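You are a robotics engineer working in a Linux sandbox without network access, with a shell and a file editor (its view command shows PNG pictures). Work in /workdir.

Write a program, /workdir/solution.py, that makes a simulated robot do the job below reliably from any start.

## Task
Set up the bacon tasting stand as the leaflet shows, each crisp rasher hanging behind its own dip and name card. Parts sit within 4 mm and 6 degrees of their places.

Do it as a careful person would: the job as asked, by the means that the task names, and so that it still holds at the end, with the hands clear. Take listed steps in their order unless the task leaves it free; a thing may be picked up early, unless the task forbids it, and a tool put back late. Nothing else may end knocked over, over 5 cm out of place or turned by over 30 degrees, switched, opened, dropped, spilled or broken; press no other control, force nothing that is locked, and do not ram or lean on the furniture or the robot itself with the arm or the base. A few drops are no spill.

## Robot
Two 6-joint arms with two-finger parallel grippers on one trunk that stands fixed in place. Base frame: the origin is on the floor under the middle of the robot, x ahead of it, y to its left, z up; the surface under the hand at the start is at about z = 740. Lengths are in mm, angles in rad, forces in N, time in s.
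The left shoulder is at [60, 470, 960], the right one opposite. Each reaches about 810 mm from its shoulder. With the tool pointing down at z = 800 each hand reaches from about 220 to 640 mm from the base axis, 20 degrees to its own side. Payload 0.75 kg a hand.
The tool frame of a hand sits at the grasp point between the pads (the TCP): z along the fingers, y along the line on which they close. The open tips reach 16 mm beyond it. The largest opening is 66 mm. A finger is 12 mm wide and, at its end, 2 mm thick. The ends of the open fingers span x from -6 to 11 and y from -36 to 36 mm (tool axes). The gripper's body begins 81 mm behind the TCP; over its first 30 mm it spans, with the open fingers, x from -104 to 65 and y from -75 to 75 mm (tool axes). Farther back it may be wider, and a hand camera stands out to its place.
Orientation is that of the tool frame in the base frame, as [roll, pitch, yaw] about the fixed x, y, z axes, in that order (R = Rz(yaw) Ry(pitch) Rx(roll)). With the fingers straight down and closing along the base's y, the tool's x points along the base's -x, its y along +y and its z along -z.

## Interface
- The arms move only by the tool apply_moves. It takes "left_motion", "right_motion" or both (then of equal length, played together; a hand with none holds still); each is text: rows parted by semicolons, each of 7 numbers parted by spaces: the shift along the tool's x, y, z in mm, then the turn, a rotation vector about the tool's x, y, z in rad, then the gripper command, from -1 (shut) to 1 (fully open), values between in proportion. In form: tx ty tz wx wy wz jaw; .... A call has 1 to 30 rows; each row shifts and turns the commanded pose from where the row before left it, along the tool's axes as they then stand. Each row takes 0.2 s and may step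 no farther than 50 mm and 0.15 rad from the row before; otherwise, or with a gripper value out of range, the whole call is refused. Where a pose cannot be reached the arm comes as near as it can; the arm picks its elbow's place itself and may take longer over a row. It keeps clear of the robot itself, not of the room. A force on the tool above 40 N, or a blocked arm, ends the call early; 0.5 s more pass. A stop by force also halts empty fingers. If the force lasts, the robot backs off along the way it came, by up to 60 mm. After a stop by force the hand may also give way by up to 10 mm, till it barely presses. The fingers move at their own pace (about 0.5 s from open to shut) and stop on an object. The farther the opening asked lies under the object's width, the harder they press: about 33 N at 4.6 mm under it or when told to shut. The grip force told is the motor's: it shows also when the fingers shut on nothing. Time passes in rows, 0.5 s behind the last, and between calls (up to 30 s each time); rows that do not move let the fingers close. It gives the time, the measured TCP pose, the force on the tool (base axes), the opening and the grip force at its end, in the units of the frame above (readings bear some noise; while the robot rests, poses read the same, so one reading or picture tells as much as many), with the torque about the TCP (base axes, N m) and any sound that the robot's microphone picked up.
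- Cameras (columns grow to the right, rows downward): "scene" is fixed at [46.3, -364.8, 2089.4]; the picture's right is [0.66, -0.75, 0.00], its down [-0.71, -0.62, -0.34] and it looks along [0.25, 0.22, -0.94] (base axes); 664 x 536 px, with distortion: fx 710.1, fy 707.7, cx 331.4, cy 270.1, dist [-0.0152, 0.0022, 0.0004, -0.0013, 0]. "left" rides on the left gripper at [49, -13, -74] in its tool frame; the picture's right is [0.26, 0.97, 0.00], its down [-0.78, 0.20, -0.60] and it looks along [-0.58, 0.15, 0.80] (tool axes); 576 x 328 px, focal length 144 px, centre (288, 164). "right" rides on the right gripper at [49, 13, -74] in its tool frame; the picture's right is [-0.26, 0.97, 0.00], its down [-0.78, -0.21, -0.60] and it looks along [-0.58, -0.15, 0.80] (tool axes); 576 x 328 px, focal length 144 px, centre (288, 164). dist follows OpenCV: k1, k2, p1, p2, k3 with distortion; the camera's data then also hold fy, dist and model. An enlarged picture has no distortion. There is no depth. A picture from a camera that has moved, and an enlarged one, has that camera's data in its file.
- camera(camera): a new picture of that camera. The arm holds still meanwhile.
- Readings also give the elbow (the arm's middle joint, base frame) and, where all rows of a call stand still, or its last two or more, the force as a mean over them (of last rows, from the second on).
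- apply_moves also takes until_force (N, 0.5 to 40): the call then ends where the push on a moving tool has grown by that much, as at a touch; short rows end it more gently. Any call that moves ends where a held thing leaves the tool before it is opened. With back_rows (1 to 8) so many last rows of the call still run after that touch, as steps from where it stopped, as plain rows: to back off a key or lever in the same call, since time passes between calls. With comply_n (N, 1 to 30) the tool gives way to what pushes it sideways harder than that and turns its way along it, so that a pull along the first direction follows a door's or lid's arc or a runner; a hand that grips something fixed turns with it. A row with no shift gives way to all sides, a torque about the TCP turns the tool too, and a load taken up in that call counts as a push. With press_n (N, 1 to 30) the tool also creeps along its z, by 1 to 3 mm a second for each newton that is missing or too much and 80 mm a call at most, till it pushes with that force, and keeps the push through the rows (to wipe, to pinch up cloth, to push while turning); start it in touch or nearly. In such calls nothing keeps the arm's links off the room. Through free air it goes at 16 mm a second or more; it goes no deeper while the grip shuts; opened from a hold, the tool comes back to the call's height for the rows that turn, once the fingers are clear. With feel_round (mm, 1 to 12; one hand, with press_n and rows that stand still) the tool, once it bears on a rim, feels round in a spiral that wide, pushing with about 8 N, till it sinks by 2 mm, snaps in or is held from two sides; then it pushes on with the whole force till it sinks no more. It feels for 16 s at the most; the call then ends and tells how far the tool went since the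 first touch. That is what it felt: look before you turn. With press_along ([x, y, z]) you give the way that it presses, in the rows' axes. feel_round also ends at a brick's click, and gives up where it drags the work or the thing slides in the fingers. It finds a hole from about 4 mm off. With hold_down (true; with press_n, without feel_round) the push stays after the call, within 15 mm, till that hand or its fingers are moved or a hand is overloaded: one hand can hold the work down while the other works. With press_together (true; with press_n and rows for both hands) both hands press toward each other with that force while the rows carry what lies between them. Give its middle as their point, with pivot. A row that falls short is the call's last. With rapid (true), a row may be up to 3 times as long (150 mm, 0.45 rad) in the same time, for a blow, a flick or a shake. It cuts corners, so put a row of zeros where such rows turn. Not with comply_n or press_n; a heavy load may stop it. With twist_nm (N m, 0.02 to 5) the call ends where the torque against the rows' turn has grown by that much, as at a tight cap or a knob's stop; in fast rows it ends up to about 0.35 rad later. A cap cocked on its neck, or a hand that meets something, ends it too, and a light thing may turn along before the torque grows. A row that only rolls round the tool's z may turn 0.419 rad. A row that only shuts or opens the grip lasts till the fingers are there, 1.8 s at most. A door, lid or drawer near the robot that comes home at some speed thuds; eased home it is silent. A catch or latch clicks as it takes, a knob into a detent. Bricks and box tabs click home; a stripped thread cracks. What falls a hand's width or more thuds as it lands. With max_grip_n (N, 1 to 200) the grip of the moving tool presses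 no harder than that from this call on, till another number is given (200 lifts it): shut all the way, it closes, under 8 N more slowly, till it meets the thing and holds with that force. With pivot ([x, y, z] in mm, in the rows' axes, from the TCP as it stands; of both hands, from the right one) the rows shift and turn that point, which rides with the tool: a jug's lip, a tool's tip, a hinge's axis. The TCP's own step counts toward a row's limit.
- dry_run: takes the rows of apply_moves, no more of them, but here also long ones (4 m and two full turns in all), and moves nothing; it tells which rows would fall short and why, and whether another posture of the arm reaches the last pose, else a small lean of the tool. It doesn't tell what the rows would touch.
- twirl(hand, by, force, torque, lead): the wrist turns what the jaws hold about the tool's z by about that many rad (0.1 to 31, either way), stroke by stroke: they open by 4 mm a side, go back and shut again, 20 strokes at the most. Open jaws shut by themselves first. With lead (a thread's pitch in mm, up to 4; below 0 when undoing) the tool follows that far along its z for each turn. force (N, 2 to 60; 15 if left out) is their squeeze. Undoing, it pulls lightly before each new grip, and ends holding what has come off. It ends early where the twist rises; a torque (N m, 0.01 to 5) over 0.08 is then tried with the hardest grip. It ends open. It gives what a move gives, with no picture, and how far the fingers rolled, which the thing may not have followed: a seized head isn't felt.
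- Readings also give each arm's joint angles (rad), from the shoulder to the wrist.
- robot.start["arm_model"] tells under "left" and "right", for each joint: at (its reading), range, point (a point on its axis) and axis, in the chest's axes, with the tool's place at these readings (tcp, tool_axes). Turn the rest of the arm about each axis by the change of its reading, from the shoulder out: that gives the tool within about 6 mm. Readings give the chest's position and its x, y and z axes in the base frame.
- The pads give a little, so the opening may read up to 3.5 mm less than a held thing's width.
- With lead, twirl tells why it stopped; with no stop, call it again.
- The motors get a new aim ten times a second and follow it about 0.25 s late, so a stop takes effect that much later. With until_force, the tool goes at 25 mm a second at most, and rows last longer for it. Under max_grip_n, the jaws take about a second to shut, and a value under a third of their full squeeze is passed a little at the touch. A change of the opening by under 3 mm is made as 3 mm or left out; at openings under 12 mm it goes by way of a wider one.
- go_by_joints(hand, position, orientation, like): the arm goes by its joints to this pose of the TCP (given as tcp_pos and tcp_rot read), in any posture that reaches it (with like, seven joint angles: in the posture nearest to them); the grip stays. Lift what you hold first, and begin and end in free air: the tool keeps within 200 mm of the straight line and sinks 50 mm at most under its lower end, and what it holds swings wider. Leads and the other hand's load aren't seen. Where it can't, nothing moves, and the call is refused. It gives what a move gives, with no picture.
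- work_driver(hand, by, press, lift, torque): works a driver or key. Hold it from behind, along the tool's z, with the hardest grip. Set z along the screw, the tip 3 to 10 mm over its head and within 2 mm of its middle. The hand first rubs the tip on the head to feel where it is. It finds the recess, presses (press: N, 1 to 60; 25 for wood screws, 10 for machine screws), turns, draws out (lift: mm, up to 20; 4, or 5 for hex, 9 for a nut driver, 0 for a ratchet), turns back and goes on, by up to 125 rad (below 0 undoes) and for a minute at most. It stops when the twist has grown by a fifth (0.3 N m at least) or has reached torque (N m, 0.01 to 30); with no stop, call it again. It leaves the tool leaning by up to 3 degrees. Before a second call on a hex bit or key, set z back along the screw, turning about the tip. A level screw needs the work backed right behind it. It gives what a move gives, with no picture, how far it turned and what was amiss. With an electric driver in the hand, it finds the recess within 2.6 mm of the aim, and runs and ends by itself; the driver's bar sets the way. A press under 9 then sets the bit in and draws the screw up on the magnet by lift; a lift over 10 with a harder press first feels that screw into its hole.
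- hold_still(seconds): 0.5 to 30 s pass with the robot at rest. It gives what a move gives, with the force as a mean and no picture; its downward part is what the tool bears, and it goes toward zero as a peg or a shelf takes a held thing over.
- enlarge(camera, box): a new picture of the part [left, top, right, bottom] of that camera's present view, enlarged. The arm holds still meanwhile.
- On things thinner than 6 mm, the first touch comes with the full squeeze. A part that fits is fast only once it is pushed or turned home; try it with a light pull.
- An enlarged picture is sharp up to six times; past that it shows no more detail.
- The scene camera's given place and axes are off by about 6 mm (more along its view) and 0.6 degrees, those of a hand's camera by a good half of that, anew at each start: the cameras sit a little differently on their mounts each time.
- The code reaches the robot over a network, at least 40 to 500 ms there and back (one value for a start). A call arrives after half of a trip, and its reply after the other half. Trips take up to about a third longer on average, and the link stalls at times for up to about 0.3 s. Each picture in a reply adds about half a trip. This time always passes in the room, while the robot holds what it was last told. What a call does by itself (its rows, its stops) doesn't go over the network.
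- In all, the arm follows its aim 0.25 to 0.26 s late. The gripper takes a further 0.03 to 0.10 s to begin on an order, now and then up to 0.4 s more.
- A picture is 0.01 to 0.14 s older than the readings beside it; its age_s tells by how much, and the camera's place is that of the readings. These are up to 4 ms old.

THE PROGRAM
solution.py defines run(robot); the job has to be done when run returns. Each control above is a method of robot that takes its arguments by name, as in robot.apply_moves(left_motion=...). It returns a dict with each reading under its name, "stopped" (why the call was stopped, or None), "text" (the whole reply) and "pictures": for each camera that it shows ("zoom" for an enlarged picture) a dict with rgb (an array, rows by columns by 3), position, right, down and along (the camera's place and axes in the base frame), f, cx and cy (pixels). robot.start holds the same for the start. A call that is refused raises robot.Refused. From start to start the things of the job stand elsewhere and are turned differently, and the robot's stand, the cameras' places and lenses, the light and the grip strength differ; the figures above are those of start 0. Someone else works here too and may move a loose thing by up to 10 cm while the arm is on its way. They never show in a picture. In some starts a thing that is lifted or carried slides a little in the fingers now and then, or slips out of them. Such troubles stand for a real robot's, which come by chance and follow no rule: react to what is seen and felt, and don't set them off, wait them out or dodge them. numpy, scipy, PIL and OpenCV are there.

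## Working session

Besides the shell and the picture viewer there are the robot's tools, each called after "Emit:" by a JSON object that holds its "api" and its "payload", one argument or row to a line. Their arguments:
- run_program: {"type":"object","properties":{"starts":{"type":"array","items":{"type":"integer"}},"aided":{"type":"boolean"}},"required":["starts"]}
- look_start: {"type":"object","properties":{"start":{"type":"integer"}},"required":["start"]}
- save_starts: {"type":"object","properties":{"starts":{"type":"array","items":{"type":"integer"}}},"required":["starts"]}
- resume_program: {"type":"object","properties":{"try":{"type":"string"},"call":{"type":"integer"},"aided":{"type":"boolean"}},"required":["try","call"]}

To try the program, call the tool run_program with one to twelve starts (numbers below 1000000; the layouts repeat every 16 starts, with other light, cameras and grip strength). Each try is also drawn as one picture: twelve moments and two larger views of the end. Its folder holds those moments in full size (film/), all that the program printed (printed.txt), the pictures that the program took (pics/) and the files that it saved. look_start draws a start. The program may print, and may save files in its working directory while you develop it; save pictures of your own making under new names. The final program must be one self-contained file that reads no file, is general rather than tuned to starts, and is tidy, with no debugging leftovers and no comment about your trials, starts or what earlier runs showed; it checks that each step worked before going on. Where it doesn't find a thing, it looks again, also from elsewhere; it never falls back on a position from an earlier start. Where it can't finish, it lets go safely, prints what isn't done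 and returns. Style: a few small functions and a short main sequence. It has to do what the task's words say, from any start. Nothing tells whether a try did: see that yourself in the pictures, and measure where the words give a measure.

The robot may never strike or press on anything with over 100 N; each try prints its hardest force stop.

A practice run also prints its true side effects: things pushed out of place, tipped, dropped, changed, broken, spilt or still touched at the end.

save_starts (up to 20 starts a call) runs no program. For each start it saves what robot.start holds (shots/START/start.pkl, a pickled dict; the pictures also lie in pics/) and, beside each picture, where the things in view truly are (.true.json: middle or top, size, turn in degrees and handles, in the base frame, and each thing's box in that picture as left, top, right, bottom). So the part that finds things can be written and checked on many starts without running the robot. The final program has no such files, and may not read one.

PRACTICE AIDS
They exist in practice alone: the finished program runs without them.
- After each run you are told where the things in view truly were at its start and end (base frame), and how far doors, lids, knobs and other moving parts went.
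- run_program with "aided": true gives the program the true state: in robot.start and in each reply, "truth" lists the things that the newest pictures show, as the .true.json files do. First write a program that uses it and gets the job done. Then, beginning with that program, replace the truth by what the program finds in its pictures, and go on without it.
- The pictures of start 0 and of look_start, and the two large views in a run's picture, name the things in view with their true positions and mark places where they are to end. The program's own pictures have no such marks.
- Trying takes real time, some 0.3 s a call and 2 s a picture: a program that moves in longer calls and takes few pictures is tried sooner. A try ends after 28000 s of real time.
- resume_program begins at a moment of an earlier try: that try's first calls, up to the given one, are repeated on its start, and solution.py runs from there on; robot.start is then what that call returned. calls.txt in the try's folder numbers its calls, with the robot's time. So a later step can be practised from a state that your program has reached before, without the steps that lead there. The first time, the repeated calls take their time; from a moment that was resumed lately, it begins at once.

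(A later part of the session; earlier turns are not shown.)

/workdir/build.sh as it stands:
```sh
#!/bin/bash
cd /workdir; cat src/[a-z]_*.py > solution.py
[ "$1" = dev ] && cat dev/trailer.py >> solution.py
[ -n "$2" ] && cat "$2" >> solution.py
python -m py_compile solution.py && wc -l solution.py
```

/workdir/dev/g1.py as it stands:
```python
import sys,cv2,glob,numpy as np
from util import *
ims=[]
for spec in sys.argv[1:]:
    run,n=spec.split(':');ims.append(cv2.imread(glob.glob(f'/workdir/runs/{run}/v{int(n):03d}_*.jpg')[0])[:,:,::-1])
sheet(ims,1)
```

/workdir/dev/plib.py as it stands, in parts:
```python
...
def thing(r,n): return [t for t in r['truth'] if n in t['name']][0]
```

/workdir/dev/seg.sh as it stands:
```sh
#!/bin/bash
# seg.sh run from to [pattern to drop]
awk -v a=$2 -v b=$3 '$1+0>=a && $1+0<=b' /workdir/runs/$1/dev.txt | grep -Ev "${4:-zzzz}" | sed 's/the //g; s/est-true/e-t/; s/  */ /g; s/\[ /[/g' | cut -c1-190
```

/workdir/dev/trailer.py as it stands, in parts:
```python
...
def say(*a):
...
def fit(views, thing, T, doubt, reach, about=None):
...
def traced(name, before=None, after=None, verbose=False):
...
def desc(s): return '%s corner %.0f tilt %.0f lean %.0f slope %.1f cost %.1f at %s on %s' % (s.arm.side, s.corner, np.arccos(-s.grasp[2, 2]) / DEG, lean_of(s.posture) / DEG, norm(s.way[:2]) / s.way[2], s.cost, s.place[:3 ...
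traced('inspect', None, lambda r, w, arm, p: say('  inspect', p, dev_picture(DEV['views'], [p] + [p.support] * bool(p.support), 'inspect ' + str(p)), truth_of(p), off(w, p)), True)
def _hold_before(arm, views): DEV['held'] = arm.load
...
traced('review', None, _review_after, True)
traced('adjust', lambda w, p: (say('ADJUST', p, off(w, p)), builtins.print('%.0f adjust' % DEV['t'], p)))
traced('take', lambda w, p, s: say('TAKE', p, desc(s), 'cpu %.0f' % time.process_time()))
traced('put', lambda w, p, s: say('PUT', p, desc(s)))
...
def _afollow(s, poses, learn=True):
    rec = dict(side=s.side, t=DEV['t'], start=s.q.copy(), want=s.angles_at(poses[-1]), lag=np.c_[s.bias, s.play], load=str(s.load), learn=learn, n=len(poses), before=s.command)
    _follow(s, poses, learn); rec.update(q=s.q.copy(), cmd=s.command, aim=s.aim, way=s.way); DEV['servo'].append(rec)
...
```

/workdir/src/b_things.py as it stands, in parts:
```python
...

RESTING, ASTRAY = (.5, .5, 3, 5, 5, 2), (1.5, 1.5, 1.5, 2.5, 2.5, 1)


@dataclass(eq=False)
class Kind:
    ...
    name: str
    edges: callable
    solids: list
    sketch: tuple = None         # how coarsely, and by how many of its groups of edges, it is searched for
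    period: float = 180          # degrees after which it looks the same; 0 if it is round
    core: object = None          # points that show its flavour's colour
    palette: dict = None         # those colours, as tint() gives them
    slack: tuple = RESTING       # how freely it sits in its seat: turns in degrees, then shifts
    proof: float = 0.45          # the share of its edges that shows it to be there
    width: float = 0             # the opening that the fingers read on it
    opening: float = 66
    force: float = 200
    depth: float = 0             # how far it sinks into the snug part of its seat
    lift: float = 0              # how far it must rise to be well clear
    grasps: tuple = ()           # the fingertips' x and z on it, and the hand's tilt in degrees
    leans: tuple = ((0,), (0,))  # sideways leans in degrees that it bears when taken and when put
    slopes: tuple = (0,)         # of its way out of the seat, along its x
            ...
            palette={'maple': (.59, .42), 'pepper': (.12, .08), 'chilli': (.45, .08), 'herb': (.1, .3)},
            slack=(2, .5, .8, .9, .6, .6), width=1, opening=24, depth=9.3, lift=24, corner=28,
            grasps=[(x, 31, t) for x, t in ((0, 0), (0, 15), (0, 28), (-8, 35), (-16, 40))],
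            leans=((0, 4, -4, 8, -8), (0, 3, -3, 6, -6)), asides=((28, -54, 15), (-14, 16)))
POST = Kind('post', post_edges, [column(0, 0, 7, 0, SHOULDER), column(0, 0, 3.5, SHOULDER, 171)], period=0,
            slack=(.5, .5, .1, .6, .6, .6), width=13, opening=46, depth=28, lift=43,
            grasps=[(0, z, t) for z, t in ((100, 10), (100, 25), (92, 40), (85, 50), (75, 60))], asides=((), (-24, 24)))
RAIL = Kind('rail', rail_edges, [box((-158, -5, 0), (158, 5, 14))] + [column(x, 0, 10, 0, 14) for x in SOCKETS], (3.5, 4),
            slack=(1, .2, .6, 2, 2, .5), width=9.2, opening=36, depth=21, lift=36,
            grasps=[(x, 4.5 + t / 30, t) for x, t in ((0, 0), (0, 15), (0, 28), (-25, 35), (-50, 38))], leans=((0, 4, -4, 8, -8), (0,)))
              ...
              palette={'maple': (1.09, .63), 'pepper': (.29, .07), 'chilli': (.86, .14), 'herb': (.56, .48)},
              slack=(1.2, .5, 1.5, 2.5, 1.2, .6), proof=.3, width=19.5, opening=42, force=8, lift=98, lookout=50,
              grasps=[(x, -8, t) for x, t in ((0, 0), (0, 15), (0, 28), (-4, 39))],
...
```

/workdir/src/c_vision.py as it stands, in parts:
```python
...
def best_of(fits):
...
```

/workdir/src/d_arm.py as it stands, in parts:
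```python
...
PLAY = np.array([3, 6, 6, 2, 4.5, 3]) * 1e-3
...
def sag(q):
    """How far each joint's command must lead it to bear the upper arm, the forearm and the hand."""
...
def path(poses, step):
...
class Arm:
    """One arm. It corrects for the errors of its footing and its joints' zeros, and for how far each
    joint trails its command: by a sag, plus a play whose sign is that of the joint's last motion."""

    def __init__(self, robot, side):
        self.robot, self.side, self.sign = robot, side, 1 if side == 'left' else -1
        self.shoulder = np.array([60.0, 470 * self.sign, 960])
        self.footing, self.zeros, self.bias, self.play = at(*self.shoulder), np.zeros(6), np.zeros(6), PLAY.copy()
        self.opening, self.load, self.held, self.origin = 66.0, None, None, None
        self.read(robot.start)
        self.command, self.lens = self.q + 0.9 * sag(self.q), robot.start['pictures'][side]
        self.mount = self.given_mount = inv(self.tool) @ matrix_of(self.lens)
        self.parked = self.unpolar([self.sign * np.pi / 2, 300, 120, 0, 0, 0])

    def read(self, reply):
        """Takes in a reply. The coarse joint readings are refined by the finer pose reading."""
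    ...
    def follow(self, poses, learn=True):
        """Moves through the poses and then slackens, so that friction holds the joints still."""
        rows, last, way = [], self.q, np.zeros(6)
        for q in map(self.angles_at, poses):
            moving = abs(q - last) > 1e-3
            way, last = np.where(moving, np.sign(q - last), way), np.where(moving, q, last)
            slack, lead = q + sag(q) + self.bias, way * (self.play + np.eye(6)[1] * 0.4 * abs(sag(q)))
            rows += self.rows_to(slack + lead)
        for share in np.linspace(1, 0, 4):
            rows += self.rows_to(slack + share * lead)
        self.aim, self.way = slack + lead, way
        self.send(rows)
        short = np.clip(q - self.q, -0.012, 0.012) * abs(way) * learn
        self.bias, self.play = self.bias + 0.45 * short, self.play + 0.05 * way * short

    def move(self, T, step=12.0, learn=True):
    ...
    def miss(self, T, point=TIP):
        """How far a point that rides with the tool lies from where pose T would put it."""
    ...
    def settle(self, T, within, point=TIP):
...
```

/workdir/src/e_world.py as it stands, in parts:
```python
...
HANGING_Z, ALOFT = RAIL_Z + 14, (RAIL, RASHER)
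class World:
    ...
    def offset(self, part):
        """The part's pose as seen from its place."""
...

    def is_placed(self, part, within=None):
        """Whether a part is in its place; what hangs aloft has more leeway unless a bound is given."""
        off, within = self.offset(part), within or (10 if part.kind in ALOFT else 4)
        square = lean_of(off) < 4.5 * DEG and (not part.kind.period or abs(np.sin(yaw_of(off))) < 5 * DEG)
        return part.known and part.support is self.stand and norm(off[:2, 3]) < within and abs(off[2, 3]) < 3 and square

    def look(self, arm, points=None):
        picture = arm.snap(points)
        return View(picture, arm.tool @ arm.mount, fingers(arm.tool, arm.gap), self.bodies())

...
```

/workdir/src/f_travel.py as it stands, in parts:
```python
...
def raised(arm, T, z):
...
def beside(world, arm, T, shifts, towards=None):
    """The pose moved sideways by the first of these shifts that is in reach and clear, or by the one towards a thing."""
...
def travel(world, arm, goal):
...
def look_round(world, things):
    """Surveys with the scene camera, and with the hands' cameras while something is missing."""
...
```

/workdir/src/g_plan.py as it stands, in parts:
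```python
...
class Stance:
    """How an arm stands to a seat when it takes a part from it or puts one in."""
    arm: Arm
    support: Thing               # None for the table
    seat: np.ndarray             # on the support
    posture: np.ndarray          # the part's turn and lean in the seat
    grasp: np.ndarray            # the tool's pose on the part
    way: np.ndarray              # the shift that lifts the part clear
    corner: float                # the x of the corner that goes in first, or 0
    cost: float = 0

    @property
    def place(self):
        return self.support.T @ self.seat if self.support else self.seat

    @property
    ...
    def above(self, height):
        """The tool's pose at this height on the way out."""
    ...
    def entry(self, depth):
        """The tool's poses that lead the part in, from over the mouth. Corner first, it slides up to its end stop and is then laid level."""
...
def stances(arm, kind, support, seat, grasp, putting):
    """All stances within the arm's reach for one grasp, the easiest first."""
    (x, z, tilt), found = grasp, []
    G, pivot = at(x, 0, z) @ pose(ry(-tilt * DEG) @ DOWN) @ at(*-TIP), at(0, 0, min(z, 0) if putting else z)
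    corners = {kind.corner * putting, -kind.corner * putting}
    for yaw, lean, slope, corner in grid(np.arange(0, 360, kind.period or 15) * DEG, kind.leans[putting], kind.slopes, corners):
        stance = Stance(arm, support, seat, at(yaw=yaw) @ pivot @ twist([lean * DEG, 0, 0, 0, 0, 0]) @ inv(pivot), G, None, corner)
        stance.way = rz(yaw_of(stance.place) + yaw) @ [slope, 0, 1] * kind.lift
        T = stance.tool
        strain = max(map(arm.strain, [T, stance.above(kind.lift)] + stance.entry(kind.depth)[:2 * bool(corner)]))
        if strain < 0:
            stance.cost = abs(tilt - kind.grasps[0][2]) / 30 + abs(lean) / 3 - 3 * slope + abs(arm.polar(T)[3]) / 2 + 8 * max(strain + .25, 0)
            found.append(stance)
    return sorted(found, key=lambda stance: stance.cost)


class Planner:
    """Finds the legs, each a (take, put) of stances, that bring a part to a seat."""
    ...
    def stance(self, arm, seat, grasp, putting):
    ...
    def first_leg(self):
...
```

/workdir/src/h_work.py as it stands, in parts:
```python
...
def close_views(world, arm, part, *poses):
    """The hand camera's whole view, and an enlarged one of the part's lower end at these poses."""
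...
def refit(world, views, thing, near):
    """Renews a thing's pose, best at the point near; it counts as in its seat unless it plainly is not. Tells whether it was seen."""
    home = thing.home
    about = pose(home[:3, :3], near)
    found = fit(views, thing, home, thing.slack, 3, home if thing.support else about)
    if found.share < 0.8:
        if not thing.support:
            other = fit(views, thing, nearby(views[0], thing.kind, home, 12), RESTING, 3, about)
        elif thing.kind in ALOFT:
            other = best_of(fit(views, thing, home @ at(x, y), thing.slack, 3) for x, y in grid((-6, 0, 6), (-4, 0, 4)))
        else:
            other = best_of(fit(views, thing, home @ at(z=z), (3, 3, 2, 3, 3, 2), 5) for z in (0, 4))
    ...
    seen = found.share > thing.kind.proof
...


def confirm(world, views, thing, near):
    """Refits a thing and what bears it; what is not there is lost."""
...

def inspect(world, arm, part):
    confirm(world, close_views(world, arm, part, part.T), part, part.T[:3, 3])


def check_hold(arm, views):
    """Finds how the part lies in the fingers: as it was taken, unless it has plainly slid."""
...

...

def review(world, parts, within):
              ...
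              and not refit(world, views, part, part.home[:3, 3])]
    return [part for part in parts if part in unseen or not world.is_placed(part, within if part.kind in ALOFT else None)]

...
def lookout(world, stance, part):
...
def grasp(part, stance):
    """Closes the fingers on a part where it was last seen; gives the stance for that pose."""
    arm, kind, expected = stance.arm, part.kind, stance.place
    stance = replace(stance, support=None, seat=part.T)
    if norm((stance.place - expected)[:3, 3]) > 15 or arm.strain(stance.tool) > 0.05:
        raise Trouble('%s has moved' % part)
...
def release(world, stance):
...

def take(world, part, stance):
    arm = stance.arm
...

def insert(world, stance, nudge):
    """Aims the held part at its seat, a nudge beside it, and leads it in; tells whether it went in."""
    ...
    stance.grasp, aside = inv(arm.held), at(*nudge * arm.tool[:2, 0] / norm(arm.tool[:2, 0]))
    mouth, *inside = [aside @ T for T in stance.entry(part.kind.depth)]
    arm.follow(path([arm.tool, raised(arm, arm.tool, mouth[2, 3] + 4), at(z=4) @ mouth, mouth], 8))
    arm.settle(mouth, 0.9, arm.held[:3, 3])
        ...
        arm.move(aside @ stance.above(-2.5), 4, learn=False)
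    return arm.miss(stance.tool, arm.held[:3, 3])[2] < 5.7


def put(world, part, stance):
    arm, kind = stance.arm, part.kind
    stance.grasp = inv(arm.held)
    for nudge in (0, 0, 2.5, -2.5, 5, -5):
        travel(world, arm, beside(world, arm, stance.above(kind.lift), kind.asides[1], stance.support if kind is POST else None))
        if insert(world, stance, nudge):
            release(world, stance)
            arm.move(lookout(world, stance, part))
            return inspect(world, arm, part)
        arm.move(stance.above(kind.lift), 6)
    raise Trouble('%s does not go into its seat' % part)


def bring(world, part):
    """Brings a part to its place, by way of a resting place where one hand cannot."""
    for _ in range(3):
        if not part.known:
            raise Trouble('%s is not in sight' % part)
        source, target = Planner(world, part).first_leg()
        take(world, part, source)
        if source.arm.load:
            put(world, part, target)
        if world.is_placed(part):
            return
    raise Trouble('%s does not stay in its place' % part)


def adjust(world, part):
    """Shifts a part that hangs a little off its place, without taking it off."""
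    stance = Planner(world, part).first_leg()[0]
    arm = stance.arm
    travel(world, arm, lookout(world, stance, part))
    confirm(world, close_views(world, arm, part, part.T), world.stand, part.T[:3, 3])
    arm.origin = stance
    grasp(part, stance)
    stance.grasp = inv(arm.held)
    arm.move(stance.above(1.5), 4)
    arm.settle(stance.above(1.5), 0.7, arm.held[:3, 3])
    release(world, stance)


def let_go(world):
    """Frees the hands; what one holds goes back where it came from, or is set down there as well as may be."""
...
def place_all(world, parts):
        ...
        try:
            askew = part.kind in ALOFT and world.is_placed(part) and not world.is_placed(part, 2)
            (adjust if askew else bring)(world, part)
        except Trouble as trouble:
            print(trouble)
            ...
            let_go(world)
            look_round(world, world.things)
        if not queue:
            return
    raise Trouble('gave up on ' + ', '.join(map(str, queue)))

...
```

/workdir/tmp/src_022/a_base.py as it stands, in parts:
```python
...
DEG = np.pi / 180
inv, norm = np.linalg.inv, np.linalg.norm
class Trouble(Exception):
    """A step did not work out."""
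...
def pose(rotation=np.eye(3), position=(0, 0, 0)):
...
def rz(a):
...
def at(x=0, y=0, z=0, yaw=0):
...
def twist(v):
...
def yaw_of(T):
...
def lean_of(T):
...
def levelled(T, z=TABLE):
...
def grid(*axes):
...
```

```bash
cd /workdir; python - <<'E'
import re
def sub(f,a,b,n=1):
    s=open(f).read();assert s.count(a)>=1,(f,a);assert n==0 or s.count(a)==n,(f,a,s.count(a));open(f,'w').write(s.replace(a,b))
# arm: drift of the command instead of a joint bias
f='src/d_arm.py'
sub(f,'''    """One arm. It corrects for the errors of its footing and its joints' zeros, and for how far each
    joint trails its command: by a sag, plus a play whose sign is that of the joint's last motion."""''',
'''    """One arm. It corrects for the errors of its footing and its joints' zeros, for the drift of its command,
    and for how far each joint trails that: by a sag, plus a play whose sign is that of the joint's last motion."""''')
sub(f,"self.footing, self.zeros, self.bias, self.play = at(*self.shoulder), np.zeros(6), np.zeros(6), PLAY.copy()","self.footing, self.zeros, self.play = at(*self.shoulder), np.zeros(6), PLAY")
sub(f,"q + sag(q) + self.bias, way","q + sag(q), way")
sub(f,"self.bias, self.play = self.bias + 0.45 * short, self.play + 0.05 * way * short","self.command, self.play = self.command - 0.35 * short, self.play + 0.05 * way * short")
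sub('dev/trailer.py',"lag=np.c_[s.bias, s.play], ","play=s.play, ")
# plan: the way out follows the part's own axis
sub('src/g_plan.py',"stance.way = rz(yaw_of(stance.place) + yaw) @ [slope, 0, 1] * kind.lift","stance.way = (stance.place @ stance.posture)[:3, :3] @ [slope, 0, 1]")
sub('src/g_plan.py',"# the shift that lifts the part clear","# the direction in which the part comes out")
# things: other poses to try
f='src/b_things.py'
sub(f,"""    proof: float = 0.45 ""","""    strays: tuple = ()           # other poses in which it may rest in its seat
    proof: float = 0.45 """)
sub(f,"slack=(2, .5, .8, .9, .6, .6), width=1,","slack=(2, .5, .8, .9, .6, .6), strays=[twist([lean, 0, 0, 0, y, 0]) for lean, y in grid((-.12, .12), (-6.5, 0, 6.5))],\n            width=1,")
sub(f,"slack=(1, .2, .6, 2, 2, .5), width","slack=(1, .2, .6, 2, 2, .5), strays=SHIFTED, width")
sub(f,"slack=(1.2, .5, 1.5, 2.5, 1.2, .6), proof","slack=(1.2, .5, 1.5, 2.5, 1.2, .6), strays=SHIFTED, proof")
sub(f,"RESTING, ASTRAY = (.5, .5, 3, 5, 5, 2), (1.5, 1.5, 1.5, 2.5, 2.5, 1)\n","RESTING, ASTRAY = (.5, .5, 3, 5, 5, 2), (1.5, 1.5, 1.5, 2.5, 2.5, 1)\nSHIFTED = [at(x, y) for x, y in grid((-6, 0, 6), (-4, 0, 4))]\n")
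f='src/e_world.py'
s=open(f).read();a=s.index("    def is_placed(");b=s.index("    def look(")
s=s[:a]+'''    def is_seated(self, part):
        """Whether a part is in its place on the stand, even if it leans or hangs somewhat askew."""
        off = self.offset(part)
        square = lean_of(off) < 10 * DEG and (not part.kind.period or abs(np.sin(yaw_of(off))) < 5 * DEG)
        near = norm(off[:2, 3]) < (10 if part.kind in ALOFT else 3.5) and abs(off[2, 3]) < 3
        return part.known and part.support is self.stand and square and near

    def is_placed(self, part, within=np.inf):
        off = self.offset(part)
        return self.is_seated(part) and lean_of(off) < 4.5 * DEG and (part.kind not in ALOFT or norm(off[:2, 3]) < within)

'''+s[b:]
open(f,'w').write(s)
f='src/h_work.py'
sub(f,'''        elif thing.kind in ALOFT:
            other = best_of(fit(views, thing, home @ at(x, y), thing.slack, 3) for x, y in grid((-6, 0, 6), (-4, 0, 4)))''','''        elif thing.kind.strays:
            other = best_of(fit(views, thing, home @ stray, thing.slack, 3) for stray in thing.kind.strays)''')
sub(f,"not world.is_placed(part, within if part.kind in ALOFT else None)]","not world.is_placed(part, within)]")
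sub(f,'''    """Closes the fingers on a part where it was last seen; gives the stance for that pose."""''','''    """Closes the fingers on a part where it was last seen, which sets it upright; gives the stance for that pose."""''')
sub(f,"stance = replace(stance, support=None, seat=part.T)","stance = replace(stance, support=None, seat=levelled(part.T, part.T[2, 3]))")
sub(f,'''    mouth, *inside = [aside @ T for T in stance.entry(part.kind.depth)]
    arm.follow(path([arm.tool, raised(arm, arm.tool, mouth[2, 3] + 4), at(z=4) @ mouth, mouth], 8))''','''    top, mouth, *inside = [aside @ T for T in [stance.above(part.kind.lift)] + stance.entry(part.kind.depth)]
    arm.follow(path([arm.tool, raised(arm, arm.tool, top[2, 3]), top, mouth], 7))''')
sub(f,'''    return arm.miss(stance.tool, arm.held[:3, 3])[2] < 5.7
''','''    _, across, height = arm.miss(stance.tool, arm.held[:3, 3]) @ stance.place[:3, :3]
    return height < 5.7 and (abs(across) < 2.8 or not stance.corner)
''')
sub(f,"(0, 0, 2.5, -2.5, 5, -5)","(0, 1.5, -1.5, 0, 3, -3)")
s=open(f).read()
a=s.index("def take(");b=s.index("def insert(")
s=s[:a]+'''def take(part, stance):
    stance.arm.move(grasp(part, stance).above(part.kind.lift), 6)


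'''+s[b:]
a=s.index("def put(");b=s.index("def let_go(")
s=s[:a]+'''def put(world, part, stance):
    arm, kind = stance.arm, part.kind
    stance.grasp = inv(arm.held)
    for nudge in (0, 1.5, -1.5, 0, 3, -3):
        travel(world, arm, beside(world, arm, stance.above(kind.lift), kind.asides[1], stance.support if kind is POST else None))
        if insert(world, stance, nudge):
            return release(world, stance)
        arm.move(stance.above(kind.lift), 6)
    raise Trouble('%s does not go into its seat' % part)


def adjust(world, part, stance):
    """Sets a part straight without taking it from its seat."""
    arm = stance.arm
    grasp(part, stance)
    if part.kind in ALOFT:
        stance.grasp = inv(arm.held)
        arm.move(stance.above(1.5), 4)
        arm.settle(stance.above(1.5), 0.7, arm.held[:3, 3])
    release(world, stance)


def bring(world, part):
    """Brings a part to its place, by way of a resting place where one hand cannot."""
    for _ in range(4):
        if not part.known:
            raise Trouble('%s is not in sight' % part)
        source, target = Planner(world, part).first_leg()
        askew = part.kind in ALOFT and world.is_seated(part) and not world.is_placed(part, 2)
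        travel(world, source.arm, lookout(world, source, part))
        inspect(world, source.arm, part, world.stand if askew else part)
        if world.is_placed(part) and not askew:
            return
        if world.is_seated(part):
            adjust(world, part, source)
            target = source
        else:
            take(part, source)
            put(world, part, target)
        target.arm.move(lookout(world, target, part))
        inspect(world, target.arm, part, part)
        if world.is_placed(part):
            return
    raise Trouble('%s does not stay in its place' % part)


'''+s[b:]
a=s.index("def inspect(");b=s.index("def check_hold(")
s=s[:a]+'''def inspect(world, arm, part, thing):
    """Confirms a thing in close views of a part."""
    confirm(world, close_views(world, arm, part, part.T), thing, part.T[:3, 3])


'''+s[b:]
open(f,'w').write(s)
sub(f,"    arm, kind, expected = stance.arm, part.kind, stance.place\n","    arm, kind, expected = stance.arm, part.kind, stance.place\n    arm.origin = stance\n")
sub(f,'''            askew = part.kind in ALOFT and world.is_placed(part) and not world.is_placed(part, 2)
            (adjust if askew else bring)(world, part)
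''','''            bring(world, part)
''')
sub(f,'''            look_round(world, world.things)
        if not queue:''','''            look_round(world, world.things)
            if not any(part.known for part in queue):
                break
        if not queue:''')
f='dev/trailer.py'
sub(f,"traced('inspect', None, lambda r, w, arm, p: say(","traced('inspect', None, lambda r, w, arm, p, t: say(")
sub(f,"traced('adjust', lambda w, p: (","traced('adjust', lambda w, p, s: (")
sub(f,"traced('take', lambda w, p, s: say(","traced('take', lambda p, s: say(")
E
grep -n "is_placed" src/*.py; ./build.sh dev; cd dev; (timeout 560 python t_plan.py 1 2 5 > ../tmp/p1.txt & timeout 560 python t_plan.py 8 10 0 > ../tmp/p2.txt; wait); cat ../tmp/p1.txt ../tmp/p2.txt
```

```text
src/e_world.py:60:        ready = kind is not RASHER or self.is_placed(self.rail)
src/e_world.py:78:    def is_placed(self, part, within=np.inf):
src/h_work.py:67:    return [part for part in parts if part in unseen or not world.is_placed(part, within)]
src/h_work.py:158:        askew = part.kind in ALOFT and world.is_seated(part) and not world.is_placed(part, 2)
src/h_work.py:161:        if world.is_placed(part) and not askew:
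src/h_work.py:171:        if world.is_placed(part):
src/h_work.py:240:    undone = [str(part) for part in world.parts if not world.is_placed(part, 4)]
1558 solution.py
1 11s  |he L28(1+2) R0(0+0) |ch L43(2+3) |pe L36(2+2) |ma L36(2+2) ## |he L28(1+1) R0(1+0) |ch L40(2+3) |pe L28(1+1) |ma L0(1+1) ## |se R25(1+1) |fi L25(1+1) ## | R38(3+2) ## |ma R39~5~8(5+8) |pe R39(4+2) |ch R28(1+2) |he R15(1+1) ##
2 12s  |ch L36(2+3) |he L36(2+1) R0(0+0) |pe L28(1+2) |ma L0(0+0) ## |he L0(0+0) R15(1+1) |ch L35(2+2) |pe L15(1+1) |ma L0(1+0) ## |se R40(2+1) |fi L10(0+0) ## | R15(1+2) ## |ma R28~0~15(2+9) |pe R15~0~8(1+6) |ch R28(2+2) |he R0(0+2) ##
5 12s  |he L0(1+0) R0(0+0) |ch L36(2+3) |pe L20(1+2) |ma L10(0+0) ## |he R40(3+2) |ch L40(2+2) |pe L15(1+1) |ma L0(0+0) ## |se R25(1+1) |fi L10(0+0) ## | R35~4~0(4+2) ## |ma R39~5~8(5+7) |pe R39(4+3) |ch R28(3+2) |he R15(1+1) ##
8 26s  |ma L0(0+0) R0(0+0) |ch L0(0+0) R10(0+0) |he L36(3+2) |pe L36(3+2) R0(0+0) ## |ma L40(2+3) R35~8~3(6+5) |pe R40~0~3(3+5) |ch L0(0+0) R40~0~3(3+5) |he L40(2+3) ## |fi L10(0+1) R10(0+0) |se R25(1+1) ## | R0(1+1) ## |he R15(1+2) |ch R0(1+1) |pe R0(0+1) |ma R0(0+1) ##
10 10s  |he L20(2+1) R0(0+0) |ch L43(2+3) |ma L10(0+0) |pe R36(2+1) ## |he L35(2+1) R0(1+0) |ch L40(2+2) |pe L15(1+1) |ma L15(3+1) ## |se R50(2+2) |fi L10(0+0) ## | R35(2+2) ## |ma R39~0~15(3+9) |pe R39(4+4) |ch R28(1+3) |he R15(1+2) ##
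0 10s  |he L0(0+1) R0(1+0) |ch L36(2+3) |pe L20(1+1) |ma L0(0+0) ## |he R40(3+2) |ch L28(1+2) |pe L15(1+1) |ma L0(0+0) ## |se R40(1+1) |fi L10(0+0) ## | R15~4~0(3+1) ## |ma R28(3+5) |pe R15(1+3) |ch R15(1+1) |he R0(0+1) ##
```

```bash
cd /workdir; python - <<'E'
def sub(f,a,b,n=1):
    s=open(f).read();assert s.count(a)>=1,(f,a);assert n==0 or s.count(a)==n,(f,a,s.count(a));open(f,'w').write(s.replace(a,b))
sub('src/b_things.py',"(0, 3, -3, 6, -6)","(0, 2, -2, 4, -4)")
sub('src/h_work.py',"    raise Trouble('%s does not stay in its place' % part)","    if not world.is_seated(part):\n        raise Trouble('%s does not stay in its place' % part)")
E
./build.sh dev; cd dev; timeout 560 python t_plan.py 8
```

```text
1559 solution.py
8 33s  |ma L0(0+0) R0(0+0) |ch L0(0+0) R10(0+0) |he L36(3+2) |pe L36(3+2) R0(0+0) ## |ma L40(2+3) R35~8~2(6+4) |pe R40~0~2(3+4) |ch L0(0+0) R40~0~2(3+4) |he L40(2+3) ## |fi L10(0+1) R10(0+0) |se R25(1+1) ## | R0(1+1) ## |he R15(1+2) |ch R0(1+1) |pe R0(0+1) |ma R0(0+1) ##
```

Emit:
{"api": "run_program", "payload": {
  "starts": [2,8,14,15],
  "aided": true
}}

```text
start 2: the program ran to its end; ended at 1039 s after 411 calls; force stops 0; side effects: none; picture: runs/025_start2/film.png
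truly, at the start (base frame, mm): walnut tasting stand middle [449.0, -76.0, 758.0], turned -85.0 degrees; brass post middle [307.0, 260.0, 829.0], turned -108.0 degrees; brass post middle [290.0, 208.0, 829.0], turned -108.0 degrees; bacon rail middle [313.0, -75.0, 747.0], turned -87.0 degrees; crisp maple rasher middle [519.0, -422.0, 815.0], turned 10.0 degrees; mustard cup middle [437.0, 320.0, 758.0], turned 67.0 degrees; maple name card middle [527.0, 207.0, 774.0], turned -89.0 degrees; crisp pepper rasher middle [397.0, -444.0, 815.0], turned 10.0 degrees; barbecue sauce cup middle [644.0, 202.0, 758.0], turned 49.0 degrees; pepper name card middle [431.0, 205.0, 774.0], turned -89.0 degrees; crisp chilli rasher middle [580.0, -411.0, 815.0], turned 10.0 degrees; ketchup cup middle [623.0, 286.0, 758.0], turned -106.0 degrees; chilli name card middle [479.0, 206.0, 774.0], turned -89.0 degrees; crisp herb rasher middle [458.0, -433.0, 815.0], turned 10.0 degrees; herb dip cup middle [649.0, 119.0, 758.0], turned 53.0 degrees; herb name card middle [383.0, 204.0, 774.0], turned -89.0 degrees
truly, at the end (base frame, mm): walnut tasting stand middle [449.0, -77.0, 758.0], turned -85.0 degrees; brass post middle [307.0, 260.0, 829.0], turned -108.0 degrees; brass post middle [290.0, 208.0, 829.0], turned -108.0 degrees; bacon rail middle [313.0, -75.0, 747.0], turned -87.0 degrees; crisp maple rasher middle [519.0, -422.0, 815.0], turned 10.0 degrees; mustard cup middle [428.0, 42.0, 766.0], turned 57.0 degrees; maple name card middle [525.0, 207.0, 774.0], turned -89.0 degrees; crisp pepper rasher middle [397.0, -444.0, 815.0], turned 10.0 degrees; barbecue sauce cup middle [435.0, -36.0, 766.0], turned 40.0 degrees; pepper name card middle [378.0, -42.0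, 784.0], turned -85.0 degrees; crisp chilli rasher middle [580.0, -411.0, 815.0], turned 10.0 degrees; ketchup cup middle [440.0, -118.0, 766.0], turned -159.0 degrees; chilli name card middle [385.0, -123.0, 784.0], turned -85.0 degrees; crisp herb rasher middle [458.0, -433.0, 815.0], turned 10.0 degrees; herb dip cup middle [447.0, -196.0, 766.0], turned -1.0 degrees; herb name card middle [392.0, -202.0, 784.0], turned 95.0 degrees
828 the maple card is not where it was
860 the maple card is not where it was
893 the maple card is not where it was
926 the maple card is not where it was
958 the maple card is not where it was
989 the maple card is not where it was
1022 the maple card is not where it was
1037 gave up on the maple card
1037 not done: the first post, the second post, the rail, the maple rasher, the pepper rasher, the chilli rasher, the herb rasher

start 8: the program ran to its end; ended at 1053 s after 361 calls; force stops 0; side effects: none; picture: runs/025_start8/film.png
truly, at the start (base frame, mm): walnut tasting stand middle [523.0, -165.0, 758.0], turned 105.0 degrees; brass post middle [308.0, 160.0, 829.0], turned -86.0 degrees; brass post middle [311.0, 106.0, 829.0], turned -86.0 degrees; bacon rail middle [309.0, -210.0, 747.0], turned -78.0 degrees; crisp maple rasher middle [545.0, -489.0, 815.0], turned -5.0 degrees; mustard cup middle [482.0, 290.0, 758.0], turned 129.0 degrees; maple name card middle [543.0, 125.0, 774.0], turned -93.0 degrees; crisp pepper rasher middle [422.0, -478.0, 815.0], turned -5.0 degrees; barbecue sauce cup middle [654.0, 101.0, 758.0], turned 157.0 degrees; pepper name card middle [447.0, 130.0, 774.0], turned -93.0 degrees; crisp chilli rasher middle [607.0, -495.0, 815.0], turned -5.0 degrees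; ketchup cup middle [336.0, 262.0, 758.0], turned 88.0 degrees; chilli name card middle [495.0, 128.0, 774.0], turned -93.0 degrees; crisp herb rasher middle [484.0, -484.0, 815.0], turned -5.0 degrees; herb dip cup middle [722.0, 253.0, 758.0], turned 95.0 degrees; herb name card middle [400.0, 132.0, 774.0], turned -93.0 degrees
truly, at the end (base frame, mm): walnut tasting stand middle [523.0, -165.0, 758.0], turned 105.0 degrees; brass post middle [308.0, 160.0, 829.0], turned -86.0 degrees; brass post middle [311.0, 106.0, 829.0], turned -86.0 degrees; bacon rail middle [309.0, -210.0, 747.0], turned -78.0 degrees; crisp maple rasher middle [545.0, -489.0, 815.0], turned -5.0 degrees; mustard cup middle [519.0, 341.0, 763.0], turned 138.0 degrees; maple name card middle [543.0, 125.0, 774.0], turned -93.0 degrees; crisp pepper rasher middle [422.0, -478.0, 815.0], turned -5.0 degrees; barbecue sauce cup middle [546.0, -200.0, 766.0], turned 157.0 degrees; pepper name card middle [447.0, 130.0, 774.0], turned -93.0 degrees; crisp chilli rasher middle [607.0, -495.0, 815.0], turned -5.0 degrees; ketchup cup middle [524.0, -123.0, 766.0], turned 28.0 degrees; chilli name card middle [495.0, 128.0, 774.0], turned -93.0 degrees; crisp herb rasher middle [484.0, -484.0, 815.0], turned -5.0 degrees; herb dip cup middle [506.0, -46.0, 766.0], turned 48.0 degrees; herb name card middle [400.0, 132.0, 774.0], turned -93.0 degrees
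269 the left arm was stopped: stopped in row 5 (left hand): the held thing left the tool; the commanded pose is now the measured one
527 the herb cup is not where it was
772 the maple cup is not in sight
941 the maple cup is not in sight
1053 gave up on the maple cup
1053 not done: the maple cup, the maple card, the pepper card, the chilli card, the herb card, the first post, the second post, the rail, the maple rasher, the pepper rasher, the chilli rasher, the herb rasher

start 14: the program ran to its end; ended at 1636 s after 716 calls; force stops 0; side effects: none; picture: runs/025_start14/film.png
truly, at the start (base frame, mm): walnut tasting stand middle [441.0, -166.0, 758.0], turned -88.0 degrees; brass post middle [321.0, 147.0, 829.0], turned -99.0 degrees; brass post middle [313.0, 94.0, 829.0], turned -99.0 degrees; bacon rail middle [310.0, -147.0, 747.0], turned -93.0 degrees; crisp maple rasher middle [574.0, -524.0, 815.0], turned -20.0 degrees; mustard cup middle [590.0, -6.0, 758.0], turned -133.0 degrees; maple name card middle [531.0, 89.0, 774.0], turned -92.0 degrees; crisp pepper rasher middle [457.0, -482.0, 815.0], turned -20.0 degrees; barbecue sauce cup middle [679.0, 142.0, 758.0], turned -128.0 degrees; pepper name card middle [436.0, 92.0, 774.0], turned -92.0 degrees; crisp chilli rasher middle [632.0, -545.0, 815.0], turned -20.0 degrees; ketchup cup middle [707.0, 230.0, 758.0], turned 122.0 degrees; chilli name card middle [484.0, 91.0, 774.0], turned -92.0 degrees; crisp herb rasher middle [515.0, -503.0, 815.0], turned -20.0 degrees; herb dip cup middle [547.0, 230.0, 758.0], turned -152.0 degrees; herb name card middle [388.0, 94.0, 774.0], turned -92.0 degrees
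truly, at the end (base frame, mm): walnut tasting stand middle [441.0, -166.0, 758.0], turned -88.0 degrees; brass post middle [496.0, -332.0, 833.0], turned -56.0 degrees; brass post middle [485.0, 4.0, 833.0], turned -120.0 degrees; bacon rail middle [491.0, -164.0, 905.0], turned -88.0 degrees; crisp maple rasher middle [488.0, -44.0, 871.0], turned 93.0 degrees; mustard cup middle [426.0, -45.0, 766.0], turned -86.0 degrees; maple name card middle [369.0, -47.0, 784.0], turned -88.0 degrees; crisp pepper rasher middle [489.0, -125.0, 871.0], turned 92.0 degrees; barbecue sauce cup middle [429.0, -127.0, 766.0], turned -156.0 degrees; pepper name card middle [371.0, -128.0, 784.0], turned -88.0 degrees; crisp chilli rasher middle [492.0, -205.0, 871.0], turned 92.0 degrees; ketchup cup middle [429.0, -207.0, 766.0], turned 94.0 degrees; chilli name card middle [374.0, -207.0, 784.0], turned -88.0 degrees; crisp herb rasher middle [495.0, -284.0, 871.0], turned 90.0 degrees; herb dip cup middle [433.0, -285.0, 766.0], turned 179.0 degrees; herb name card middle [377.0, -288.0, 784.0], turned -88.0 degrees
1492 adjust the maple rasher
1520 adjust the pepper rasher
1543 adjust the chilli rasher
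1636 the stand is set up

start 15: the program ran to its end; ended at 1344 s after 592 calls; force stops 0; side effects: none; picture: runs/025_start15/film.png
truly, at the start (base frame, mm): walnut tasting stand middle [465.0, -246.0, 758.0], turned -79.0 degrees; brass post middle [248.0, 75.0, 829.0], turned -79.0 degrees; brass post middle [259.0, 22.0, 829.0], turned -79.0 degrees; bacon rail middle [298.0, -239.0, 747.0], turned 84.0 degrees; crisp maple rasher middle [521.0, -575.0, 815.0], turned -6.0 degrees; mustard cup middle [502.0, 134.0, 758.0], turned 28.0 degrees; maple name card middle [488.0, 32.0, 774.0], turned -88.0 degrees; crisp pepper rasher middle [398.0, -562.0, 815.0], turned -6.0 degrees; barbecue sauce cup middle [416.0, 139.0, 758.0], turned -64.0 degrees; pepper name card middle [392.0, 29.0, 774.0], turned -88.0 degrees; crisp chilli rasher middle [583.0, -582.0, 815.0], turned -6.0 degrees; ketchup cup middle [338.0, 176.0, 758.0], turned -165.0 degrees; chilli name card middle [440.0, 31.0, 774.0], turned -88.0 degrees; crisp herb rasher middle [460.0, -568.0, 815.0], turned -6.0 degrees; herb dip cup middle [615.0, 121.0, 758.0], turned 148.0 degrees; herb name card middle [344.0, 28.0, 774.0], turned -88.0 degrees
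truly, at the end (base frame, mm): walnut tasting stand middle [465.0, -246.0, 758.0], turned -79.0 degrees; brass post middle [545.0, -402.0, 833.0], turned -138.0 degrees; brass post middle [483.0, -72.0, 833.0], turned -108.0 degrees; bacon rail middle [515.0, -237.0, 905.0], turned 101.0 degrees; crisp maple rasher middle [494.0, -124.0, 871.0], turned 98.0 degrees; mustard cup middle [432.0, -131.0, 766.0], turned 24.0 degrees; maple name card middle [377.0, -141.0, 784.0], turned -79.0 degrees; crisp pepper rasher middle [508.0, -197.0, 871.0], turned 101.0 degrees; barbecue sauce cup middle [446.0, -209.0, 766.0], turned -84.0 degrees; pepper name card middle [391.0, -221.0, 784.0], turned -79.0 degrees; crisp chilli rasher middle [521.0, -276.0, 871.0], turned 101.0 degrees; ketchup cup middle [462.0, -288.0, 766.0], turned 176.0 degrees; chilli name card middle [406.0, -299.0, 784.0], turned -79.0 degrees; crisp herb rasher middle [536.0, -356.0, 871.0], turned 100.0 degrees; herb dip cup middle [475.0, -367.0, 766.0], turned 24.0 degrees; herb name card middle [421.0, -378.0, 784.0], turned -79.0 degrees
1281 adjust the pepper rasher
1308 adjust the chilli rasher
1343 the stand is set up
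```

```bash
cd /workdir; for r in runs/025*; do echo $r; cat $r/printed.txt; done
```

```text
runs/025_start14
1492 adjust the maple rasher
1520 adjust the pepper rasher
1543 adjust the chilli rasher
1636 the stand is set up
runs/025_start15
1281 adjust the pepper rasher
1308 adjust the chilli rasher
1343 the stand is set up
runs/025_start2
828 the maple card is not where it was
860 the maple card is not where it was
893 the maple card is not where it was
926 the maple card is not where it was
958 the maple card is not where it was
989 the maple card is not where it was
1022 the maple card is not where it was
1037 gave up on the maple card
1037 not done: the first post, the second post, the rail, the maple rasher, the pepper rasher, the chilli rasher, the herb rasher
runs/025_start8
269 the left arm was stopped: stopped in row 5 (left hand): the held thing left the tool; the commanded pose is now the measured one
527 the herb cup is not where it was
772 the maple cup is not in sight
941 the maple cup is not in sight
1053 gave up on the maple cup
1053 not done: the maple cup, the maple card, the pepper card, the chilli card, the herb card, the first post, the second post, the rail, the maple rasher, the pepper rasher, the chilli rasher, the herb rasher
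```

```bash
cd /workdir/dev; ./seg.sh 025_start2 810 900 "move z" | head -30; ./seg.sh 025_start8 236 290; ./seg.sh 025_start8 500 530; ls ../runs/025_start2 | grep maple_card | head -3
```

```text
 812.9 #332 insert True 0 (array([1.6, 0.2, -0.5]), 'gap', 1.1)
 821.5 #338 fit stand 0.69 [0.8 -0.3 0. ] [0.2 0.1 0.1]
 821.5 #338 fit stand 0.50 [2.3 0.5 0.7] [-0.1 -0.7 1.1]
 821.5 #338 fit pepper card 0.75 [-0.2 -0.4 0.1] [0.3 -0.3 -0.4]
 821.5 #338 inspect pepper card v031_inspect_pepper_card e-t [1.3 -2.8 0.1] yaw -0.9 tilt 0 off [-0.2 -0.4 0.1] lean 0.4
 827.9 #341 fit stand 0.74 [0.3 -0.4 0.1] [0.1 0.2 0.1]
 827.9 #341 fit stand 0.73 [1.9 1.8 0.1] [0.1 0.2 1.1]
 827.9 #341 fit maple card 0.30 [-1.7 -0.4 -0.1] [6.7 -0.4 0. ]
 827.9 #341 inspect maple card v032_inspect_maple_card e-t [-151.4 -171.9 10.1] yaw 3.5 tilt 0 off [0. 0. 0.] lean 0.0
 827.9 #341 PRINT maple card is not where it was
 844.0 #348 SURVEY v033_survey lost [] 
 860.3 #352 fit stand 0.74 [0.3 -0.4 0.1] [0.1 0.1 0. ]
 860.3 #352 fit stand 0.74 [3.1 2. 0.1] [0.1 0.1 2.1]
 860.3 #352 fit maple card 0.31 [-2.3 -0.6 -0.6] [5.8 -0.6 0.1]
 860.3 #352 inspect maple card v034_inspect_maple_card e-t [-151.4 -171.9 10.1] yaw 3.4 tilt 0 off [0. 0. 0.] lean 0.0
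 860.3 #352 PRINT maple card is not where it was
 875.5 #358 SURVEY v035_survey lost [] 
 892.9 #363 fit stand 0.74 [0.5 -0.5 0.1] [0.1 0.1 0.1]
 892.9 #363 fit stand 0.74 [3.3 1.9 0. ] [0.2 0.2 2.1]
 892.9 #363 fit maple card 0.28 [-2.2 -0.4 -0.3] [6.3 -0.5 0. ]
 892.9 #363 inspect maple card v036_inspect_maple_card e-t [-151.5 -172.2 10.1] yaw 3.5 tilt 0 off [-0. 0. 0.] lean 0.0
 892.9 #363 PRINT maple card is not where it was
 239.4 #96 SURVEY v002_survey lost [] 
 257.9 #100 fit maple cup 0.91 [-0.6 -1.9 0.3] [-0.1 -0. 0. ]
 257.9 #100 inspect maple cup v003_inspect_maple_cup e-t [5.1 -4.4 0.3] yaw 0.0 tilt 0 off [569.7 -63.7 -7.7] lean 0.1
 257.9 #100 TAKE maple cup left corner 0 tilt 0 lean 0 slope 0.0 cost 0.1 at [487.8 287.5 740. ] on None cpu 74
 260.4 #101 move z 812 miss [-0.7 1.3 -1.7] [0.2 0.4 0.1] strain -0.58
 262.6 #102 move z 777 miss [0.5 0.7 -0.3] [-0. 0. 0.1] strain -0.51
 266.8 #104 move z 806 miss [-1.3 1.8 -2.3] [0.2 0.3 -0. ] strain -0.57
 266.8 #104 PUT maple cup left corner 0 tilt 0 lean 0 slope 0.0 cost 0.0 at [320. 0. 740.] on None
 269.0 #105 REPLY stopped in row 5 (left hand): held thing left tool; commanded pose is now measured one ['stopped in row 5 (left hand): held thing left tool; commanded pose is now measured 
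 269.0 #105 PRINT left arm was stopped: stopped in row 5 (left hand): held thing left tool; commanded pose is now measured one
 280.9 #112 SURVEY v004_survey lost ['maple cup'] 
 526.7 #189 fit herb cup 0.00 [0. 0. 0.] [0. 0. -0.]
 526.7 #189 inspect herb cup v016_inspect_herb_cup e-t [45.8 -56.6 0. ] yaw 0.0 tilt 0 off [233.3 -288.6 -8.4] lean 0.1
 526.7 #189 PRINT herb cup is not where it was
v032_inspect_maple_card.jpg
v032_inspect_maple_card.pkl
v034_inspect_maple_card.jpg
```

```bash
cd /workdir/dev; head -32 ../runs/025_start2/dev.txt | tail -14 | cut -c1-150; grep -A8 SURVEY ../runs/025_start2/dev.txt | head -20 | cut -c1-120;  python g1.py 025_start2:2 025_start8:4
```

```text
 128.7 #50   cal the gripper 0.93 [  58.5 -767.1 1076.6] [-127.  -126.8   -0.2] cam [  71.3 -721.6 1153.2] f [321] 
 157.9 #55   cal the gripper 0.94 [ 397.4 -257.9  996.1] [-126.8   96.3  -18.1] cam [ 370.5 -315.4 1059.7] f [319] 
 157.9 #58   cal the stand 0.92 [-14.7  -8.3  11.7] [-1.   3.6 -2.2] cam [ 369.7 -313.5 1061. ] f [585, 405] 
 170.6 #63   cal the stand 0.81 [ 1.5 -3.4 -4.9] [-1.4  0.7  0. ] cam [ 231.9 -235.4  926.3] f [389, 320] 
 179.1 #67   cal the stand 0.85 [-1.5  4.7 -6.5] [-0.6  0.4  0.3] cam [232.6  40.1 961.2] f [451, 498] 
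 186.6 #71   cal the stand 0.77 [2.8 6.  2. ] [ 0.2  0.4 -0.2] cam [ 255.8 -170.9  949.5] f [234, 306] 
 200.1 #76   cal the stand 0.72 [-0.7 -1.2  1.2] [-0.2 -0.1  0.1] cam [ 308.7 -359.7  909.6] f [655, 334] 
 208.6 #80   cal the stand 0.88 [ 0.3 -0.5 -0.2] [ 0.3 -0.3  0.1] cam [ 457.8 -122.4  975.7] f [310, 238] 
 220.2 #85   cal the stand 0.92 [ 1.2 -0.4  0.6] [-0.2 -0.  -0.1] cam [403.7 -28.3 903.2] f [144, 230] 
 230.6 #90   cal the stand 0.85 [-1.4  0.1 -0.5] [-0.1  0.  -0. ] cam [ 250.6 -189.8 1049.8] f [509, 354] 
 230.6 #90 CALIBRATED (array([-0.5, -0.6, -0.1,  0.9, -1.2,  0. ]), array([ 0. , -0.4, -0.3]), array([ 3.3,  3.2, -5.2]), array([ 0.1,  0.5, -0. , -0.
 247.2 #96 SURVEY v002_survey lost [] 
      the stand est-true [ 2.  -2.9  0. ] yaw -0.6 tilt 0 
      the maple cup est-true [ 3.7 -2.7  0. ] yaw 0.0 tilt 0 
  21.4 #8 SURVEY v001_survey lost [] 
      the stand est-true [-0.1 -2.5  0. ] yaw 0.0 tilt 0 
      the maple cup est-true [-4.1 -6.1  0. ] yaw 0.0 tilt 0 
      the pepper cup est-true [-5.  -2.7  0. ] yaw 0.0 tilt 0 
      the chilli cup est-true [-4.7 -3.6  0. ] yaw 0.0 tilt 0 
      the herb cup est-true [-3.9 -2.8  0. ] yaw 0.0 tilt 0 
      the rail est-true [-0.1 -3.5  0. ] yaw 0.4 tilt 0
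  21.4 #12   cal the stand 0.98 [-0.3  0.4 -7.1] [-0.3 -0.3  0. ] cam [ 209.1 -260.1 1780.7] f [1219] 
  21.4 #13   cal the gripper 0.95 [  62.1  771.2 1072.2] [ 126.9 -126.6    0.2] cam [  72.2  721.9 1151.7] f [319] 
--
 247.2 #96 SURVEY v002_survey lost [] 
      the stand est-true [ 2.  -2.9  0. ] yaw -0.6 tilt 0 
      the maple cup est-true [ 3.7 -2.7  0. ] yaw 0.0 tilt 0 
      the pepper cup est-true [ 3.1 -2.4  0. ] yaw 0.0 tilt 0 
      the chilli cup est-true [ 4.2 -2.3  0. ] yaw 0.0 tilt 0 
      the herb cup est-true [ 3.1 -3.3  0. ] yaw 0.0 tilt 0 
      the rail est-true [ 2.  -1.9  0. ] yaw -0.3 tilt 0
 262.4 #100      fit the chilli cup 0.81 [-1.6 -0.1  1.9] [-0.1  0.2  0. ]
 262.4 #100   inspect the chilli cup v003_inspect_chilli_cup est-true [ 2.7 -2.3  1.9] yaw 0.0 tilt 0 off [-388.1  213.9
--
```

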